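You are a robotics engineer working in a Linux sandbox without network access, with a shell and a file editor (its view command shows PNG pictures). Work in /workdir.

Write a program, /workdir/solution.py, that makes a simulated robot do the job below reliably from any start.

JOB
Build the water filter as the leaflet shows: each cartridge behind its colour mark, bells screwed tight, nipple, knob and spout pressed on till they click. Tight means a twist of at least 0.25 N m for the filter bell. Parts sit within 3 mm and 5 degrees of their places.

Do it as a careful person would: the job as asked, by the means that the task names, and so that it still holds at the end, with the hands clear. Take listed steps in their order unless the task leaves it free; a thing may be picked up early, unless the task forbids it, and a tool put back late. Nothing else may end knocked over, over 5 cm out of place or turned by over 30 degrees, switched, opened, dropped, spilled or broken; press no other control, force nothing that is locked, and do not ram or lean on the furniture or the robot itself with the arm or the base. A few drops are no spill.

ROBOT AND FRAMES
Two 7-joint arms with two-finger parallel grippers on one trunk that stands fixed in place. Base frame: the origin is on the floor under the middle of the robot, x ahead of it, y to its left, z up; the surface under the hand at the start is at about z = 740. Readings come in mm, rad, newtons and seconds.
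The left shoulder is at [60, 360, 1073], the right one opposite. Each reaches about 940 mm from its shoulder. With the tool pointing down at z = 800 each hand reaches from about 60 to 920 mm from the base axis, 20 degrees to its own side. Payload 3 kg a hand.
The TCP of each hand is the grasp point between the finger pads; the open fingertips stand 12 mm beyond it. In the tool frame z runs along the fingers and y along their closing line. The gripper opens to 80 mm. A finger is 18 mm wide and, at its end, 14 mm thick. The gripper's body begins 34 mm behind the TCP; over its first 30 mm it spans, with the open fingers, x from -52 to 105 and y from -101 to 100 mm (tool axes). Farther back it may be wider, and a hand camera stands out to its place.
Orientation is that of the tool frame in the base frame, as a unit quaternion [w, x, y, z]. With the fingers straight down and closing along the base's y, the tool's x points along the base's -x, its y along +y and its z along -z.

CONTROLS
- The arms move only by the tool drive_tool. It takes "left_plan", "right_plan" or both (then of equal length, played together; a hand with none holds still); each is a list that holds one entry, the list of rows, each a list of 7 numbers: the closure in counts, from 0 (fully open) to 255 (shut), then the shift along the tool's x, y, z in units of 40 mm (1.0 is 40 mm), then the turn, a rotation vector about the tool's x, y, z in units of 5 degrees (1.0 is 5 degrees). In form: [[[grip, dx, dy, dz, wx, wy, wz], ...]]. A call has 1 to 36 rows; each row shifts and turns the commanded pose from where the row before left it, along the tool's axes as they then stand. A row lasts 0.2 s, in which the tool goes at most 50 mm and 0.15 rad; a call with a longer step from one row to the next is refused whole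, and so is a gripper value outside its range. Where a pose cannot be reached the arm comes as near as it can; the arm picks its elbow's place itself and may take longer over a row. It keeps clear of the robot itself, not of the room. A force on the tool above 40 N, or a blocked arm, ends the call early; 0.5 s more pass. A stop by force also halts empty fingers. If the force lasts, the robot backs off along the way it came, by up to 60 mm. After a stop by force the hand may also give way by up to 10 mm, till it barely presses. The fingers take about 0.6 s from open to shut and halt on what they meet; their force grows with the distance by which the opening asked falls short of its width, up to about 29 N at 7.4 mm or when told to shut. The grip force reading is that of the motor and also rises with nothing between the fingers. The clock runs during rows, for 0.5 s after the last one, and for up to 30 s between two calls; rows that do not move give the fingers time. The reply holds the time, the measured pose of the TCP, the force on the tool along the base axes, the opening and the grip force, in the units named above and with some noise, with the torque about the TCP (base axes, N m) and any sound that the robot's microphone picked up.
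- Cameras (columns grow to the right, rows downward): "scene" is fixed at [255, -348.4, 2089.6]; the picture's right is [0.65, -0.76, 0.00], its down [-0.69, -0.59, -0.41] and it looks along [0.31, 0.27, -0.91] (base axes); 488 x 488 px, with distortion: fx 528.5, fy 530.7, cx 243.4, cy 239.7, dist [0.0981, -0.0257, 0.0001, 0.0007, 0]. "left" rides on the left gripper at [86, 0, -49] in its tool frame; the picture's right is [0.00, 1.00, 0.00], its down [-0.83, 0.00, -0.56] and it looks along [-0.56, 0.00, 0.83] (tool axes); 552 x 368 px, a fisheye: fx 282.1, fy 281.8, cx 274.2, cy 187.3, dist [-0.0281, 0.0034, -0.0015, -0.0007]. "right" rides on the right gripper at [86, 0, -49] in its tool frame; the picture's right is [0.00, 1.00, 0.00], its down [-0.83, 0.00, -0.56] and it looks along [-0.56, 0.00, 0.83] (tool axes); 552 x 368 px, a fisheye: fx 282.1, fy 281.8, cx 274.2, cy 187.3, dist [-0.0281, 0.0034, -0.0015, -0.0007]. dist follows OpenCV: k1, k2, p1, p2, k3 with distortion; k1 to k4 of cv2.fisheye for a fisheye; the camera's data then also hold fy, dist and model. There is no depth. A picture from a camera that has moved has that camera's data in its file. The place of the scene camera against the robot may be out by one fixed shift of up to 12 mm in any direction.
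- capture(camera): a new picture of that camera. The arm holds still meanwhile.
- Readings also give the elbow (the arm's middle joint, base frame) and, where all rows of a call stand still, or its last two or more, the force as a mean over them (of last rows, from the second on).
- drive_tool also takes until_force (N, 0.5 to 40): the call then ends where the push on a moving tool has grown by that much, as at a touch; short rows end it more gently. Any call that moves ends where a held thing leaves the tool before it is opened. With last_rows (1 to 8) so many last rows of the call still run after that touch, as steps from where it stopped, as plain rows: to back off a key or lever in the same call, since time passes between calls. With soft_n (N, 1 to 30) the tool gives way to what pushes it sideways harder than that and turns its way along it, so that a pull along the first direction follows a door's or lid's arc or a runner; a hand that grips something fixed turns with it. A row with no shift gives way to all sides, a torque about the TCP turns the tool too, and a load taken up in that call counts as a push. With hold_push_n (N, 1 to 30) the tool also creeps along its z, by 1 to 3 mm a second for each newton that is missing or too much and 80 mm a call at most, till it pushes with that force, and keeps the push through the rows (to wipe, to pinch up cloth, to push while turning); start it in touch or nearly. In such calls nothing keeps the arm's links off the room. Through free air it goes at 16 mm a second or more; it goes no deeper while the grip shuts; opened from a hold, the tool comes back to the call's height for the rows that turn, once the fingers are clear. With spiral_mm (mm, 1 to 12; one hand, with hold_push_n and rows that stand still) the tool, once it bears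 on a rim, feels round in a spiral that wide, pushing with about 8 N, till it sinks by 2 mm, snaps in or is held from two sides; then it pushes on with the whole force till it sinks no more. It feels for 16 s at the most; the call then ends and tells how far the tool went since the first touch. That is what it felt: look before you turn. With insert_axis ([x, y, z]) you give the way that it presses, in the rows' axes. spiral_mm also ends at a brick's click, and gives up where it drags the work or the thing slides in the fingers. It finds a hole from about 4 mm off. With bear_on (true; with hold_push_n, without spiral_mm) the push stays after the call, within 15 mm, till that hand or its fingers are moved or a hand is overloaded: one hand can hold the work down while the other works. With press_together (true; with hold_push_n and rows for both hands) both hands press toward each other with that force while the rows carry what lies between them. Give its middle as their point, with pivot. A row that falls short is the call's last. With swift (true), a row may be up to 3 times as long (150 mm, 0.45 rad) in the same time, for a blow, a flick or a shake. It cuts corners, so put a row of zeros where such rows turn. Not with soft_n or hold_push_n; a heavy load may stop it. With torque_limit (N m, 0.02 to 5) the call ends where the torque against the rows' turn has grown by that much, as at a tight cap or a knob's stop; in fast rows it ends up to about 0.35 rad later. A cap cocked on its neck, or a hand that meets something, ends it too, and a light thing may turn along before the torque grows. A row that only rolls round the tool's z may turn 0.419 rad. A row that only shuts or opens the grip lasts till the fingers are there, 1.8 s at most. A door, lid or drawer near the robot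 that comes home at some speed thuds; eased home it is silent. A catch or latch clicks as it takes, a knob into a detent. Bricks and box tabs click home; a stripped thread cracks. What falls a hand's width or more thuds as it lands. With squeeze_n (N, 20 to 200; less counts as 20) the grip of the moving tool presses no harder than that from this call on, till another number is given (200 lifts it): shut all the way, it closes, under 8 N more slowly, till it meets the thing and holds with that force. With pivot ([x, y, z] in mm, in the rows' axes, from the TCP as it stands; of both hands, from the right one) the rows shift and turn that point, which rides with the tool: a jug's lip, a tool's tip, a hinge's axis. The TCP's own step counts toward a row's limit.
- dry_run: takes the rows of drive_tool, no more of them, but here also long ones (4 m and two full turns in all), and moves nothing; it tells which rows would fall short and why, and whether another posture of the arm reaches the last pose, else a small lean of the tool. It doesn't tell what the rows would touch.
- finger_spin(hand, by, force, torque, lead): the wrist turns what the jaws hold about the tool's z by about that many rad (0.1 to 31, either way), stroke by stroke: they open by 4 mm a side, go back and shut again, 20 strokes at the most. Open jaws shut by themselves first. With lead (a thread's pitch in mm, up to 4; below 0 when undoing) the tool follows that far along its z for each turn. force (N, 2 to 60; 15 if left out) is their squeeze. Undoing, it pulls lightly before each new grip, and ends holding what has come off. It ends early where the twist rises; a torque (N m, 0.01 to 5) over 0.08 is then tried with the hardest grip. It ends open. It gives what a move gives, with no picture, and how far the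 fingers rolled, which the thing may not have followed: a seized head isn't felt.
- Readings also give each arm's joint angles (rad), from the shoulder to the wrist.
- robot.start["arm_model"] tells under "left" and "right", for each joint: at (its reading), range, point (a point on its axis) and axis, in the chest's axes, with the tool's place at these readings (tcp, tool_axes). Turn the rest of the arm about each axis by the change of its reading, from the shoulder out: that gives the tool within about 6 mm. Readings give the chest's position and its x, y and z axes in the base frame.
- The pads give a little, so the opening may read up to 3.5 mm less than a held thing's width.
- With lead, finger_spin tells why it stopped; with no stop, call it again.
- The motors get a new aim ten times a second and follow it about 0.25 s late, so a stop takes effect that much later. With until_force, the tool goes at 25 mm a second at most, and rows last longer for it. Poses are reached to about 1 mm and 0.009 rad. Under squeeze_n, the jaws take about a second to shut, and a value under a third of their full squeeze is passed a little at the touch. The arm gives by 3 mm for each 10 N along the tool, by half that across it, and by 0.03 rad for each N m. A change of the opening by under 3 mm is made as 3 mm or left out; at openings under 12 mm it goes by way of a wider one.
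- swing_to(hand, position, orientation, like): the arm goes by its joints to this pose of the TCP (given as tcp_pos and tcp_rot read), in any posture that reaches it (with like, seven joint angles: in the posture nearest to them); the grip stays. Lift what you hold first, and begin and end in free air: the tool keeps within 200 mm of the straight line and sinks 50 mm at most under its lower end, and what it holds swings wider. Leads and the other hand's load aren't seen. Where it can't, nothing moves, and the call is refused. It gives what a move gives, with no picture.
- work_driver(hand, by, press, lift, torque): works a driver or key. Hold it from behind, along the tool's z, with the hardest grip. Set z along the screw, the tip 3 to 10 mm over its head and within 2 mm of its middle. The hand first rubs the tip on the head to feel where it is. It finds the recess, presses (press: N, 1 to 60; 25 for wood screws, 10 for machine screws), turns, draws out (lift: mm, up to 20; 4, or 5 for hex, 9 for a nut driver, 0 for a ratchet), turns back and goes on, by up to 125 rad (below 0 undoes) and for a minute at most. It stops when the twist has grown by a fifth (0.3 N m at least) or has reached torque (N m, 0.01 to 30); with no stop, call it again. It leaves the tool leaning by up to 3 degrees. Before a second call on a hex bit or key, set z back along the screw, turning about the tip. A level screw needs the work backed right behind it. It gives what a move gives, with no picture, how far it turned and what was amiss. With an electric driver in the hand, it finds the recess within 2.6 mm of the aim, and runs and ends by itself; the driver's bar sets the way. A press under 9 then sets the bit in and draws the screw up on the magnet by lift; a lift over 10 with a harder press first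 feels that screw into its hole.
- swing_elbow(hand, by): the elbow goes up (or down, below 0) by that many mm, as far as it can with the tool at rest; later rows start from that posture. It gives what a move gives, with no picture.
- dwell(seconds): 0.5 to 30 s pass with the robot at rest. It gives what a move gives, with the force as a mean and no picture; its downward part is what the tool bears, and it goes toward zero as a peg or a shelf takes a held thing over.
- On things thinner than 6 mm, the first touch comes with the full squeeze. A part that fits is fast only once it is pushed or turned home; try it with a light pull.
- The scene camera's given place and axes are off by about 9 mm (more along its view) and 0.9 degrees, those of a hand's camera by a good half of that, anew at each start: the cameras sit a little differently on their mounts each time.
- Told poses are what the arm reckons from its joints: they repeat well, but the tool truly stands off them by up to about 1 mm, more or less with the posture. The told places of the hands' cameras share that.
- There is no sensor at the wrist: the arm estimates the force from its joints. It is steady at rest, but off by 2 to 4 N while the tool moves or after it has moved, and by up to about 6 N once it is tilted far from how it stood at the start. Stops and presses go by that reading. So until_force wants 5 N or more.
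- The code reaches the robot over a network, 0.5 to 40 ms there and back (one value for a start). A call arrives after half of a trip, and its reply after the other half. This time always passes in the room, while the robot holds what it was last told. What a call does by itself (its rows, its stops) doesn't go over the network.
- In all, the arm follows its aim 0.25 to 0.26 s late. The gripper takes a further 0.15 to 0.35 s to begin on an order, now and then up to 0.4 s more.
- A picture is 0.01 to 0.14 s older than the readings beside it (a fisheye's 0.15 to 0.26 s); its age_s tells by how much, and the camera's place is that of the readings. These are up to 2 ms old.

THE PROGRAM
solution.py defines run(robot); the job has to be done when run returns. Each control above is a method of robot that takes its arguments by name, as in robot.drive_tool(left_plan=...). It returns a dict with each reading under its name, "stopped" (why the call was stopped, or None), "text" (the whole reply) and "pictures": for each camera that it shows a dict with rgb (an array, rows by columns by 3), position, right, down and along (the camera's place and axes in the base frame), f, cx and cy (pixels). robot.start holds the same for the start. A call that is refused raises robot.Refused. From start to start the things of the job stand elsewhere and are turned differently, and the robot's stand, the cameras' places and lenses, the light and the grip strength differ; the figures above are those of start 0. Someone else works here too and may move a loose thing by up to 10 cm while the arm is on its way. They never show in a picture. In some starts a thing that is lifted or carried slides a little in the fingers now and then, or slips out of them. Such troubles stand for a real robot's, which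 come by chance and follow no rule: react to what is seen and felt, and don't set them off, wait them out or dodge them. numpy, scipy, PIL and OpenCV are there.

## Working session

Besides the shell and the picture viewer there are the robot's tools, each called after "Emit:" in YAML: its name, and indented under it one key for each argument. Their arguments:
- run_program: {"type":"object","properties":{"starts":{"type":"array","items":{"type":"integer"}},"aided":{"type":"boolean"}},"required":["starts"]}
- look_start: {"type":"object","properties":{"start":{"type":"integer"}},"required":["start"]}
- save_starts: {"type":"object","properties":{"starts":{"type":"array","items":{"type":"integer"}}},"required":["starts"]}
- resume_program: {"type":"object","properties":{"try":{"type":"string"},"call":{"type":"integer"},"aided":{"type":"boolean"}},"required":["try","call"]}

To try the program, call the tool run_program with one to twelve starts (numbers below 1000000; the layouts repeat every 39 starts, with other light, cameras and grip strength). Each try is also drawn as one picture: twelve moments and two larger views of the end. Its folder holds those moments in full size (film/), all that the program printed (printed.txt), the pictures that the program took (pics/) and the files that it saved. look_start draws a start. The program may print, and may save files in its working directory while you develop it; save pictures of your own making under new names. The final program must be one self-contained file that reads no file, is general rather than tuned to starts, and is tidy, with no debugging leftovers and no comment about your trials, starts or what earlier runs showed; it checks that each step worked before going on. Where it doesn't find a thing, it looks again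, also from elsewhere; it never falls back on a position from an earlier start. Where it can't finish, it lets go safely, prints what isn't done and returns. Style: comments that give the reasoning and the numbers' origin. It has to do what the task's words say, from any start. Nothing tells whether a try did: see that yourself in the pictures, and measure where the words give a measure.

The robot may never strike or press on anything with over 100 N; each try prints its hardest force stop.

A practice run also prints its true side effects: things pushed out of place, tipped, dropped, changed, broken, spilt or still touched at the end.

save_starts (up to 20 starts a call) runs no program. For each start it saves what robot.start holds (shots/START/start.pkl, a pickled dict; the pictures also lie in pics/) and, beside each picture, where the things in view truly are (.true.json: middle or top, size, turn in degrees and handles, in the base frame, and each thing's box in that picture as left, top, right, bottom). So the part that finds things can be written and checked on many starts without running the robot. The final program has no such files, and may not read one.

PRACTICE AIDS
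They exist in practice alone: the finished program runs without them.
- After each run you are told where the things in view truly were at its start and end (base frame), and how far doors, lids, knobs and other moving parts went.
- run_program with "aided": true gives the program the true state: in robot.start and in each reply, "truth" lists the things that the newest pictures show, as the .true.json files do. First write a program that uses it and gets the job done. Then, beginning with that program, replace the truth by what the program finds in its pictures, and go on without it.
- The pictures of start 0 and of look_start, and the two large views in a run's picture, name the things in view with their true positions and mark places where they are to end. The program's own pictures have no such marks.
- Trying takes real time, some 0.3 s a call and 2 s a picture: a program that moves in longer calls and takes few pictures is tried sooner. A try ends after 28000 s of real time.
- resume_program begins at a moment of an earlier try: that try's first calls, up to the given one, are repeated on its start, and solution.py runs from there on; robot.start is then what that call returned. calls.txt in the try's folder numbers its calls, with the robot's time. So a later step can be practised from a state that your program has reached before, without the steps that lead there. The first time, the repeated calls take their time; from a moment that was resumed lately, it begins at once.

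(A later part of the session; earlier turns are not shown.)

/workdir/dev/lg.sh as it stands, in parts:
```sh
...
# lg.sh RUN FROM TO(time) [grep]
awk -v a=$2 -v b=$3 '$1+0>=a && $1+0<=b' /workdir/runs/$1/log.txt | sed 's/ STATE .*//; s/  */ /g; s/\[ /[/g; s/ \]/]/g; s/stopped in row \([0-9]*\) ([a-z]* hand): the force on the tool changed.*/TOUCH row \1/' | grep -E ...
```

```bash
cd /workdir && f(){ awk -v a=$2 -v b=$3 '$1+0>=a && $1+0<=b' runs/$1/log.txt | sed 's/ STATE .*//; s/  */ /g; s/\[ /[/g; s/ \]/]/g' | sed 's/ e \[[^]]*\] \[[^]]*\]//' | cut -c1-330; }; f 020_start1 154 181; echo; f 020_start7 114 151; echo;  f 020_start2 63 89
```

```text
 156.4 #98 r [569.3 -139.9 1030.2] hd14 tl0 F [-1.61, -1.55, -2.07] o 9.4 g 34.9 
 156.4 fit spout v99 sc 0.75 [570.73 -139.68 924.13] lean [0.04 -0.13] yaw 173.6 vs exp [-0.36 -0.17 -0.21] [-0.27 0.03 -0.68] | err [0.97 -0.6 -1.84] tilt 0 yaw -96.0
 156.4 fit base v99 sc 0.78 [648.19 -26.49 739.97] lean [-0. 0.] yaw -96.1 vs exp [0.29 1.87 -0.03] [-0. -0. -0.44] | err [0.19 -0.49 -0.03] tilt 0 yaw -96.0
 158.5 #100 r [592.5 -132.1 906.7] hd14 tl0 F [-0.4, 0.03, -2.53] o 9.4 g 34.9 
 158.5 fit spout v101 sc 0.64 [593.26 -132.18 800.42] lean [0.15 -0.21] yaw 173.5 vs exp [0.63 0.37 -0.21] [-0.06 -0.12 -0.12] | err [0.65 -0.13 -1.49] tilt 0 yaw -96.0
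 158.5 fit base v101 sc 0.81 [647.97 -26.15 739.85] lean [-0. 0.] yaw -95.8 vs exp [-0.32 -0.25 -0.15] [-0. 0. 0.37] | err [-0.03 -0.15 -0.15] tilt 0 yaw -96.0
 159.9 #102 r [593.3 -133.5 899.9] hd15 tl1 F [0.34, 1.23, -3.26] o 9.4 g 35.0 
 159.9 OFFSET 2.784637074815594 0.29291015954119853
 161.1 #103 r [595.7 -133.5 899.7] hd15 tl1 F [0.31, 1.77, -3.82] o 9.4 g 35.3 
 163.5 #104 r [596. -133.5 892.5] hd15 tl1 F [-1.2, 1.8, -1.7] o 9.4 g 34.4 ["stopped in row 10 (right hand): the force on the tool changed by as much as was asked; the commanded pose now lies on the row's line, as far along as the tool got"]
 180.5 #105 r [593. -129.4 891.8] hd15 tl1 F [-1.48, 0.83, 5.62] o 9.4 g 34.9 ['the right tool went since the first touch: [-2.9, 3.7, -0.8]']
 180.5 PRINT spout: the spout stopped on the rim

 115.1 #69 r [629.7 -31.4 942.3] hd30 tl15 F [-0.14, 1.38, 0.65] o 25.7 g 39.2 
 115.1 fit knob v70 sc 0.78 [630.01 -31.29 926.92] lean [0.01 -0.12] yaw 29.9 vs exp [0. -0.1 1.68] [-0.04 -0.02 -0.] | err [0.01 -0.31 0.92] tilt 0 yaw -47.0
 115.1 fit base v70 sc 0.79 [709.91 29.15 739.9] lean [-0. -0.] yaw -90.0 vs exp [-0.36 -0.49 -0.1] [-0. -0. 0.26] | err [-0.09 -0.85 -0.1] tilt 0 yaw -90.0
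 117.2 #71 r [667. -13.6 821.1] hd30 tl15 F [-0.2, 0.42, 0.88] o 25.7 g 39.1 
 117.2 fit knob v72 sc 0.89 [667.3 -13.57 805.61] lean [0.21 0.05] yaw 30.4 vs exp [0.01 -0.07 -0.11] [-0.04 0.04 -0.] | err [0.34 -0.56 1.61] tilt 0 yaw -47.0
 117.2 fit base v72 sc 0.72 [709.82 29.32 740.18] lean [-0. -0.] yaw -90.0 vs exp [0.71 -0.09 0.18] [-0. -0. 0.03] | err [-0.18 -0.68 0.18] tilt 0 yaw -90.0
 118.6 #73 r [666.5 -14.4 814.1] hd30 tl15 F [-0.52, -0.85, 0.74] o 25.7 g 39.1 
 118.6 OFFSET 2.6445154566623783 0.9200749966572137
 119.7 #74 r [669.3 -12.9 814.4] hd30 tl15 F [-1.66, -0.22, 0.07] o 25.7 g 39.6 
 122.3 #75 r [668.9 -13.1 806.6] hd30 tl15 F [-3.1, -0.6, 1.2] o 25.7 g 38.8 ["stopped in row 10 (right hand): the force on the tool changed by as much as was asked; the commanded pose now lies on the row's line, as far along as the tool got"]
 130.6 #76 r [669.7 -12.1 801.9] hd30 tl16 F [-3.67, 1.91, 8.57] o 25.7 g 39.3 ['the right tool went since the first touch: [0.8, 1.3, -4.7]', 'stopped in row 3 (right hand): it sank and bears again, or is held from two sides; the commanded pose is now the measured one']
 131.9 #77 r [669.7 -12.1 801.9] hd30 tl16 F [-2.02, 0.7, 4.14] o 25.7 g 39.2 
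 133.2 #78 r [669.7 -12.1 801.8] hd30 tl16 F [-3.3, -0.08, 7.85] o 25.7 g 39.1 
 134.5 #79 r [669.6 -12.1 801.8] hd30 tl16 F [-3.99, -0.51, 9.62] o 25.7 g 39.4 
 135.8 #80 r [669.6 -12.1 801.7] hd30 tl16 F [-5.41, -1.37, 13.21] o 25.7 g 38.9 
 137.1 #81 r [669.6 -12.1 801.6] hd30 tl16 F [-6.21, -1.89, 15.02] o 25.7 g 38.7 
 138.4 #82 r [669.6 -12.1 801.5] hd30 tl16 F [-6.96, -2.35, 16.82] o 25.7 g 39.1 
 139.8 #83 r [669.6 -12.1 801.4] hd30 tl16 F [-8.43, -3.37, 20.5] o 25.7 g 38.5 
 141.1 #84 r [669.4 -12. 801.3] hd30 tl16 F [-9.19, -3.87, 22.28] o 25.7 g 39.0 
 142.4 #85 r [669.4 -12. 801.2] hd30 tl16 F [-9.95, -4.4, 24.03] o 25.7 g 39.2 
 143.7 #86 r [669.4 -12. 801.1] hd30 tl16 F [-11.39, -5.32, 27.63] o 25.7 g 39.6 
 145.0 #87 r [669.4 -12. 801.] hd30 tl17 F [-12.13, -5.78, 29.44] o 25.7 g 39.1 
 146.3 #88 r [669.4 -11.9 800.8] hd30 tl17 F [-12.85, -6.25, 31.21] o 25.7 g 39.2 
 147.6 #89 r [669.9 -11.8 799.5] hd30 tl17 F [-11.39, -6.17, 33.02] o 25.7 g 38.8 
 148.9 #90 r [669.9 -11.8 799.4] hd30 tl17 F [-13.37, -7.43, 35.45] o 25.7 g 39.3 
 150.5 #91 r [669.8 -11.9 799.5] hd30 tl16 F [-2.0, 0.6, 0.4] o 25.7 g 38.5 
 150.5 PRINT knob: the knob did not click

 63.9 #43 l [620.8 132.3 832.2] hd-22 tl25 F [0.3, -0.2, 0.5] o 9.9 g 32.7 ["stopped in row 10 (left hand): the force on the tool changed by as much as was asked; the commanded pose now lies on the row's line, as far along as the tool got"]
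 73.5 #44 l [617. 133.8 824.6] hd-22 tl25 F [1.44, 0.74, 6.77] o 10.1 g 32.5 ['the left tool went since the first touch: [-3.8, 1.5, -7.6]', 'stopped in row 3 (left hand): it sank and bears again, or is held from two sides; the commanded pose is now the measured one']
 74.8 #45 l [617. 133.8 824.6] hd-22 tl26 F [-1.3, 0.11, 3.4] o 10.1 g 32.8 
 76.1 #46 l [617. 133.9 824.6] hd-22 tl26 F [-2.34, 0.69, 7.26] o 10.1 g 33.3 
 77.5 #47 l [617.1 133.9 824.5] hd-22 tl26 F [-2.76, 1.06, 9.1] o 10.1 g 33.0 
 78.8 #48 l [617.4 133.8 824.3] hd-22 tl26 F [-2.9, 1.6, 12.46] o 9.9 g 32.4 
 80.1 #49 l [618.1 133.8 823.6] hd-22 tl26 F [-2.1, 1.2, 12.74] o 9.9 g 33.0 
 81.5 #50 l [618.5 133.8 823.1] hd-22 tl26 F [-1.67, 0.49, 14.6] o 9.9 g 33.0 
 82.8 #51 l [620.2 133.3 819.8] hd-22 tl26 F [2.3, 0.73, 12.47] o 10.1 g 33.2 
 84.2 #52 l [620.1 133.3 819.8] hd-22 tl26 F [3.62, 1.29, 14.5] o 10.1 g 32.8 
 85.5 #53 l [620.1 133.3 819.7] hd-22 tl26 F [3.04, 1.51, 16.58] o 10.1 g 33.0 
 86.8 #54 l [620.4 133. 819.3] hd-22 tl26 F [2.64, 1.37, 17.68] o 10.1 g 32.8 
 88.2 #55 l [621.9 132.8 818.4] hd-22 tl26 F [5.99, 0.53, 19.32] o 10.1 g 33.6 ['heard: snap']
```

```bash
cd /workdir && grep -l "left the tool" runs/*/log.txt runs/*/printed.txt 2>/dev/null; for f in $(grep -l "left the tool" runs/*/log.txt); do grep -B2 "left the tool" $f | sed 's/  */ /g; s/ e \[[^]]*\] \[[^]]*\]//' | cut -c1-170; done; cat runs/020_start7/calls.txt | head -5; ls runs/020_start7
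```

```text
runs/018_start1/log.txt
runs/018_start2/log.txt
runs/008_start0/printed.txt
runs/018_start1/printed.txt
runs/018_start2/printed.txt
 236.6 fit bell v161 sc 0.75 [ 762.57 -351.2 744.13] lean [-0. -0.] yaw 25.7 vs exp [-0.1 0.1 0.13] [-0. -0. -0.] | err [-0.43 -0.2 0.13] tilt 0 yaw -95.0
 238.3 #162 r [ 761.8 -350.7 855.9] hd26 tl0 F [-1.29, 1.04, -0.59] o 57.1 g 34.6 
 239.8 #163 r [ 761.8 -350.7 881.2] hd26 tl0 F [0.53, -0.24, -3.81] o 47.1 g 0.0 ['stopped in row 5 (right hand): the held thing left the tool; the commanded pose is now 
 239.8 PRINT setting on bell 1: the right hand was stopped in row 5 (right hand): the held thing left the tool; the commanded pose is now the measured one
 243.1 #168 r [ 751.2 -200.3 855.4] hd28 tl3 F [-2.28, 1.11, 2.22] o 57.2 g 32.6 
 244.6 #169 r [ 750.8 -200.5 879.9] hd28 tl3 F [-1.41, 1.38, -0.9] o 57.2 g 33.1 
 246.1 #170 r [ 751.2 -199.8 1020.8] hd28 tl3 F [-0.1, 0.1, 0.1] o 0.0 g 0.1 ['stopped in row 4 (right hand): the held thing left the tool; the commanded pose is now the 
 246.1 PRINT setting on bell 1: the right hand was stopped in row 4 (right hand): the held thing left the tool; the commanded pose is now the measured one
1 1.7 s drive_tool
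2 5.6 s drive_tool
3 5.7 s capture
4 7.8 s drive_tool
5 7.8 s capture
calls.txt
debug.pkl
film
film.png
log.txt
pics
printed.txt
solution.py
```

```bash
cd /workdir && grep -h -A8 "#170 r" runs/018_start2/log.txt | sed 's/  */ /g; s/ e \[[^]]*\] \[[^]]*\]//' | cut -c1-330; grep PRINT runs/01[78]*/log.txt | cut -c1-150; grep -B3 -A1 "left the tool" runs/008_start0/printed.txt | cut -c1-200 | head -20
```

```text
 246.1 #170 r [ 751.2 -199.8 1020.8] hd28 tl3 F [-0.1, 0.1, 0.1] o 0.0 g 0.1 ['stopped in row 4 (right hand): the held thing left the tool; the commanded pose is now the measured one']
 246.1 PRINT setting on bell 1: the right hand was stopped in row 4 (right hand): the held thing left the tool; the commanded pose is now the measured one
 247.5 #171 r [ 751.1 -199.9 1020.5] hd28 tl3 F [0.06, -0.24, -0.06] o 72.2 g 0.0 
 249.4 #172 r [ 577.1 -297.5 1060.3] hd0 tl0 F [0.3, 1.42, 0.63] o 72.2 g 0.0 
 255.5 #174 r [ 745.4 -285.8 935. ] hd26 tl3 F [-2.57, 1.42, -0.71] o 72.2 g 0.2 
 255.5 fit bell v175 sc 0.80 [ 747.29 -287.86 744.01] lean [-0. -0.] yaw 26.1 vs exp [0.47 0.53 0.01] [-0. -0. -0.] | err [-0.71 0.14 0.01] tilt 0 yaw -92.0
 256.7 #176 r [ 747.3 -287.7 919.9] hd26 tl3 F [-1.69, 1.14, 1.76] o 72.2 g 0.1 
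 260.4 #177 r [ 746.3 -288.1 855.1] hd26 tl3 F [-1.25, 0.78, 2.09] o 72.2 g 0.0 
 260.4 fit bell v178 sc 0.82 [ 747.16 -287.58 743.66] lean [-0. -0.] yaw 26.1 vs exp [ 0.77 -0.07 -0.35] [-0. -0. -0.] | err [-0.84 0.42 -0.34] tilt 0 yaw -92.0
runs/017_start1/log.txt:  68.0 PRINT seal ring 3: the ring hangs on the neck
runs/017_start1/log.txt:  96.5 PRINT seal ring 3: the ring hangs on the neck
runs/017_start1/log.txt: 125.5 PRINT seal ring 3: the ring hangs on the neck
runs/017_start1/log.txt: 135.5 PRINT seal ring 3: no seal ring is in view
runs/017_start1/log.txt: 146.1 PRINT seal ring 3: the seal ring is no longer where it was
runs/017_start1/log.txt: 147.5 PRINT Not done: seal ring 3, seal ring 2, seal ring 1, cartridge 3, cartridge 2, cartridge 1, setting on bell 1, screwi
runs/017_start13/log.txt:  95.4 PRINT seal ring 2: the ring hangs on the neck
runs/017_start13/log.txt: 106.6 PRINT seal ring 2: the hand met something on its way to the seal ring
runs/017_start13/log.txt: 134.7 PRINT seal ring 2: the ring hangs on the neck
runs/017_start13/log.txt: 141.9 PRINT seal ring 2: the seal ring is no longer where it was
runs/017_start13/log.txt: 150.5 PRINT seal ring 2: the seal ring is no longer where it was
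runs/017_start13/log.txt: 151.9 PRINT Not done: seal ring 2, seal ring 1, cartridge 3, cartridge 2, cartridge 1, setting on bell 1, screwing bell 1 ti
runs/018_start1/log.txt: 239.8 PRINT setting on bell 1: the right hand was stopped in row 5 (right hand): the held thing left the tool; the commanded 
runs/018_start1/log.txt: 343.5 PRINT screwing bell 1 tight: the left hand fell short of its goal
runs/018_start1/log.txt: 346.3 PRINT screwing bell 1 tight: the left hand fell short of its goal
runs/018_start1/log.txt: 347.4 PRINT setting on bell 2: the left hand fell short of its goal
runs/018_start1/log.txt: 348.1 PRINT setting on bell 2: the left hand fell short of its goal
runs/018_start1/log.txt: 348.9 PRINT screwing bell 2 tight: the left hand fell short of its goal
runs/018_start1/log.txt: 349.6 PRINT screwing bell 2 tight: the left hand fell short of its goal
runs/018_start1/log.txt: 350.3 PRINT setting on bell 3: the left hand fell short of its goal
runs/018_start1/log.txt: 351.1 PRINT setting on bell 3: the left hand fell short of its goal
runs/018_start1/log.txt: 351.8 PRINT screwing bell 3 tight: the left hand fell short of its goal
runs/018_start1/log.txt: 352.5 PRINT screwing bell 3 tight: the left hand fell short of its goal
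runs/018_start1/log.txt: 354.4 PRINT nipple: the left hand fell short of its goal
runs/018_start1/log.txt: 355.8 PRINT nipple: the left hand fell short of its goal
runs/018_start1/log.txt: 356.6 PRINT knob: the left hand fell short of its goal
runs/018_start1/log.txt: 357.3 PRINT knob: the left hand fell short of its goal
runs/018_start1/log.txt: 358.0 PRINT spout: the left hand fell short of its goal
runs/018_start1/log.txt: 358.8 PRINT spout: the left hand fell short of its goal
runs/018_start1/log.txt: 358.8 PRINT The filter is built.
runs/018_start13/log.txt: 251.4 PRINT setting on bell 1: the base is not where it was
runs/018_start13/log.txt: 253.6 PRINT setting on bell 1: the base is not where it was
runs/018_start13/log.txt: 276.7 PRINT screwing bell 1 tight: the bell is not tight yet
runs/018_start13/log.txt: 293.2 PRINT screwing bell 1 tight: the bell is not tight yet
runs/018_start13/log.txt: 375.9 PRINT screwing bell 2 tight: the left hand fell short of its goal
runs/018_start13/log.txt: 379.1 PRINT screwing bell 2 tight: the left hand fell short of its goal
runs/018_start13/log.txt: 380.3 PRINT setting on bell 3: the left hand fell short of its goal
runs/018_start13/log.txt: 381.0 PRINT setting on bell 3: the left hand fell short of its goal
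runs/018_start13/log.txt: 381.8 PRINT screwing bell 3 tight: the left hand fell short of its goal
runs/018_start13/log.txt: 382.5 PRINT screwing bell 3 tight: the left hand fell short of its goal
runs/018_start13/log.txt: 384.3 PRINT nipple: the left hand fell short of its goal
runs/018_start13/log.txt: 385.8 PRINT nipple: the left hand fell short of its goal
runs/018_start13/log.txt: 386.5 PRINT knob: the left hand fell short of its goal
runs/018_start13/log.txt: 387.2 PRINT knob: the left hand fell short of its goal
runs/018_start13/log.txt: 387.9 PRINT spout: the left hand fell short of its goal
runs/018_start13/log.txt: 388.6 PRINT spout: the left hand fell short of its goal
runs/018_start13/log.txt: 388.6 PRINT The filter is built.
runs/018_start2/log.txt: 126.2 PRINT seal ring 1: the left hand fell short of its goal
runs/018_start2/log.txt: 246.1 PRINT setting on bell 1: the right hand was stopped in row 4 (right hand): the held thing left the tool; the commanded 
runs/018_start2/log.txt: 283.8 PRINT screwing bell 1 tight: the left hand fell short of its goal
runs/018_start2/log.txt: 344.9 PRINT screwing bell 1 tight: the left hand fell short of its goal
runs/018_start2/log.txt: 346.0 PRINT setting on bell 2: the left hand fell short of its goal
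runs/018_start2/log.txt: 346.7 PRINT setting on bell 2: the left hand fell short of its goal
runs/018_start2/log.txt: 348.2 PRINT screwing bell 2 tight: the left hand fell short of its goal
runs/018_start2/log.txt: 349.7 PRINT screwing bell 2 tight: the left hand fell short of its goal
runs/018_start2/log.txt: 350.4 PRINT setting on bell 3: the left hand fell short of its goal
runs/018_start2/log.txt: 351.1 PRINT setting on bell 3: the left hand fell short of its goal
runs/018_start2/log.txt: 351.9 PRINT screwing bell 3 tight: the left hand fell short of its goal
runs/018_start2/log.txt: 352.6 PRINT screwing bell 3 tight: the left hand fell short of its goal
runs/018_start2/log.txt: 354.5 PRINT nipple: the left hand fell short of its goal
runs/018_start2/log.txt: 356.0 PRINT nipple: the left hand fell short of its goal
runs/018_start2/log.txt: 356.7 PRINT knob: the left hand fell short of its goal
runs/018_start2/log.txt: 357.4 PRINT knob: the left hand fell short of its goal
runs/018_start2/log.txt: 358.2 PRINT spout: the left hand fell short of its goal
runs/018_start2/log.txt: 358.9 PRINT spout: the left hand fell short of its goal
runs/018_start2/log.txt: 358.9 PRINT The filter is built.
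runs/018_start22/log.txt:  58.8 PRINT seal ring 3: the base is not where it was
runs/018_start22/log.txt:  62.7 PRINT seal ring 3: the base is not where it was
15.8 l go p[688.9  85.7 840. ] e[-0.86 -0.69  0.  ][-0.11  0.34 -0.11] F[-2.0, 1.6, -1.4] M[-0.12, -0.07, -0.03] o5.3 g19.5 
16.9 l go p[688.9  85.9 809.7] e[-0.86 -0.49 -0.3 ][-0.11  0.34 -0.11] F[0.5, -1.0, 1.2] M[0.12, 0.15, 0.02] o5.3 g19.9 
18.3 l fix p[689.9  87.  809.9] e[ 0.14  0.61 -0.1 ][0.23 0.   0.  ] F[0.9, -0.6, 0.7] M[0.24, 0.09, 0.06] o5.3 g19.3 
19.5 l fix p[690.1  85.6 810.1] e[ 0.34 -0.79  0.1 ][-0.34  0.11  0.11] F[0.3, 0.6, -0.5] M[0.05, 0.09, 0.19] o0.0 g0.0 ['stopped in row 4 (left hand): the held thing left the tool; the commanded pose
20.9 l fix p[689.8  86.7 810. ] e[0.04 0.31 0.  ][-0.11 -0.23  0.  ] F[-0.9, 1.3, -0.2] M[-0.01, -0.03, 0.11] o0.0 g0.2 
--
117.4 l fix p[785.1 366.  859.8] e[ 0.1  0.  -0.2][-0.11 -0.23  0.  ] F[-1.4, 1.0, 0.9] M[-0.06, -0.18, 0.11] o55.4 g0.0 
118.3 l go p[785.2 365.9 824.7] e[ 0.2 -0.1 -0.3][-0.11 -0.11  0.  ] F[-0.8, 1.1, -0.1] M[-0.01, -0.02, 0.07] o55.4 g0.1 
120.0 l grip p[785.2 366.  824.8] e[ 0.2  0.  -0.2][ 0.   -0.23  0.  ] F[-0.6, 1.5, 0.2] M[0.1, 0.08, 0.13] o35.5 g29.4 
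121.2 l go p[784.8 366.5 943.7] e[ -0.2   0.5 -36.3][-0.11 -0.11  0.  ] F[-0.5, 1.4, 0.6] M[-0.2, -0.08, 0.12] o0.0 g22.5 ['stopped in row 4 (left hand): the held thing left the tool; the commanded po
124.2 l go p[ 691.2 -113.3  979.9] e[-0.52 -0.32 -0.1 ][-0.11 -0.23  0.  ] F[-1.1, 0.6, -0.3] M[-0.04, -0.12, -0.04] o0.0 g22.9 
```

```bash
cd /workdir && f(){ awk -v a=$2 -v b=$3 '$1+0>=a && $1+0<=b' runs/$1/log.txt | sed 's/ STATE .*//; s/  */ /g; s/\[ /[/g; s/ \]/]/g' | sed 's/ e \[[^]]*\] \[[^]]*\]//' | cut -c1-380; }; f 018_start13 244 294; f 018_start13 318 376 | grep -v "fit"
```

```text
 244.1 #166 r [859.8 -382.6 857.1] hd-37 tl23 F [-1.66, 0.09, -0.44] o 72.1 g 0.1 
 244.1 fit bell v167 sc 0.79 [861.47 -382.85 744.14] lean [-0. 0.] yaw -36.7 vs exp [0.21 0.29 -0.41] [-0. -0. 0.] | err [0.47 -0.85 0.14] tilt 0 yaw -84.0
 245.7 #168 r [859.8 -382.5 857.1] hd-37 tl23 F [-1.81, -0.46, -0.03] o 57.0 g 38.7 
 247.2 #169 r [859.5 -383. 882.2] hd-37 tl23 F [-1.86, 0.98, -0.67] o 57.0 g 38.7 
 251.4 #170 r [781.9 102.5 1036.3] hd32 tl23 F [-1.51, 2.24, -0.13] o 57.0 g 38.5 
 251.4 fit bell v171 sc 0.76 [782.59 103.42 924.44] lean [-0.08 -0.41] yaw 32.5 vs exp [0.29 0.47 0.7] [0.34 -0.47 -0.] | err [0.5 -1.01 1.43] tilt 1 yaw -15.0
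 251.4 fit base v171 sc 0.17 [872.7 35.42 740.01] lean [-0. 0.] yaw -89.5 vs exp [0.37 2.23 0.01] [-0. 0. -0.53] | err [110.7 18.42 0.01] tilt 0 yaw -89.0
 251.4 PRINT setting on bell 1: the base is not where it was
 253.6 #172 r [782. 103.7 1035.9] hd32 tl22 F [-1.82, 1.64, 0.36] o 57.0 g 39.0 
 253.6 fit bell v173 sc 0.75 [782.33 103.37 924.21] lean [-0.12 0.06] yaw 32.5 vs exp [-0.26 -0.11 0.18] [-0.03 -0.14 0.] | err [0.2 -1.57 1.21] tilt 1 yaw -15.0
 253.6 fit base v173 sc 0.15 [872.33 35.79 740.03] lean [-0. 0.] yaw -89.5 vs exp [0.04 3.2 0.03] [0. 0. -0.52] | err [110.33 18.79 0.03] tilt 0 yaw -89.0
 253.6 PRINT setting on bell 1: the base is not where it was
 253.6 STEP screwing bell 1 tight call 173
 258.3 #174 r [479.1 -380.2 1059.8] hd0 tl0 F [-1.96, 0.53, -1.16] o 57.0 g 39.1 
 259.4 #175 l [481.2 379.8 1060.1] hd-0 tl0 F [-1.03, -0.79, 0.11] o 72.6 g 0.0 
 262.5 #176 l [784. 102.3 951.6] hd-20 tl0 F [-0.79, 1.07, -0.13] o 72.6 g 0.0 
 262.5 fit base v177 sc 0.84 [762.38 16.74 740.55] lean [-0. 0.] yaw -88.9 vs exp [-0.99 -0.13 0.55] [-0. -0. 0.06] | err [0.38 -0.26 0.55] tilt 0 yaw -89.0
 263.7 #178 l [784.3 102.1 930.8] hd-20 tl0 F [0.97, -0.41, -1.25] o 72.6 g 0.1 
 266.0 #179 l [784.5 102.1 895.9] hd-20 tl0 F [-1.65, -0.55, -0.84] o 72.6 g 0.0 
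 270.7 #180 l [784.5 102.1 896.] hd-20 tl0 F [-2.02, -0.72, -0.76] o 0.0 g 0.3 ['fingers rolled: 0.0', 'strokes: 0', 'stopped: the jaws are shut, and hold nothing']
 274.0 #181 l [784.6 102.2 946.3] hd45 tl0 F [-0.97, -0.1, 0.23] o 71.8 g 0.0 
 276.7 #182 l [784.3 103.1 946.3] hd-19 tl0 F [-0.41, 1.71, -0.34] o 71.8 g 0.0 
 276.7 PRINT screwing bell 1 tight: the bell is not tight yet
 277.5 #183 l [784.3 103. 946.4] hd-19 tl0 F [-0.45, 1.71, -0.23] o 71.8 g 0.0 
 279.0 #184 l [784.2 103.2 951.1] hd-19 tl0 F [0.6, 0.41, 0.22] o 71.8 g 0.1 
 279.0 fit base v185 sc 0.84 [761.32 17.14 740.15] lean [-0. 0.] yaw -89.0 vs exp [-0.39 0.26 0.15] [-0. -0. -0.08] | err [-0.68 0.14 0.15] tilt 0 yaw -89.0
 280.2 #186 l [783.4 103.1 931.4] hd-19 tl0 F [0.37, 1.42, 1.11] o 71.8 g 0.0 
 282.5 #187 l [783.6 103.2 896.7] hd-19 tl0 F [-0.54, 1.93, 1.57] o 71.8 g 0.0 
 287.2 #188 l [783.6 103.1 896.6] hd-19 tl0 F [-0.62, 1.95, 1.68] o 0.3 g 0.1 ['fingers rolled: 0.0', 'strokes: 0', 'stopped: the jaws are shut, and hold nothing']
 290.5 #189 l [783.9 104. 946.2] hd45 tl0 F [-1.7, 0.33, 0.39] o 72.6 g 0.1 
 293.2 #190 l [783.8 104. 945.4] hd-20 tl0 F [-1.06, 0.07, 1.04] o 72.6 g 0.1 
 293.2 PRINT screwing bell 1 tight: the bell is not tight yet
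 293.2 STEP setting on bell 2 call 190
 320.1 #207 l [783.8 16.9 896.1] hd-26 tl0 F [-0.11, -1.44, -0.41] o 72.6 g 0.1 
 371.4 #208 l [786.7 17.9 889.7] hd-160 tl0 F [-1.2, -0.41, -0.13] o 72.6 g 0.0 ['fingers rolled: 12.06', 'strokes: 6', 'stopped: the twist at the wrist rose to the torque asked for']
 375.2 #209 l [785.9 19.2 939.] hd115 tl0 F [-1.5, 0.4, -0.3] o 72.6 g 0.0 
 375.9 #210 l [785.7 18.8 939.2] hd115 tl0 F [-1.6, 0.5, -0.2] o 72.6 g 0.0 
 375.9 PRINT screwing bell 2 tight: the left hand fell short of its goal
```

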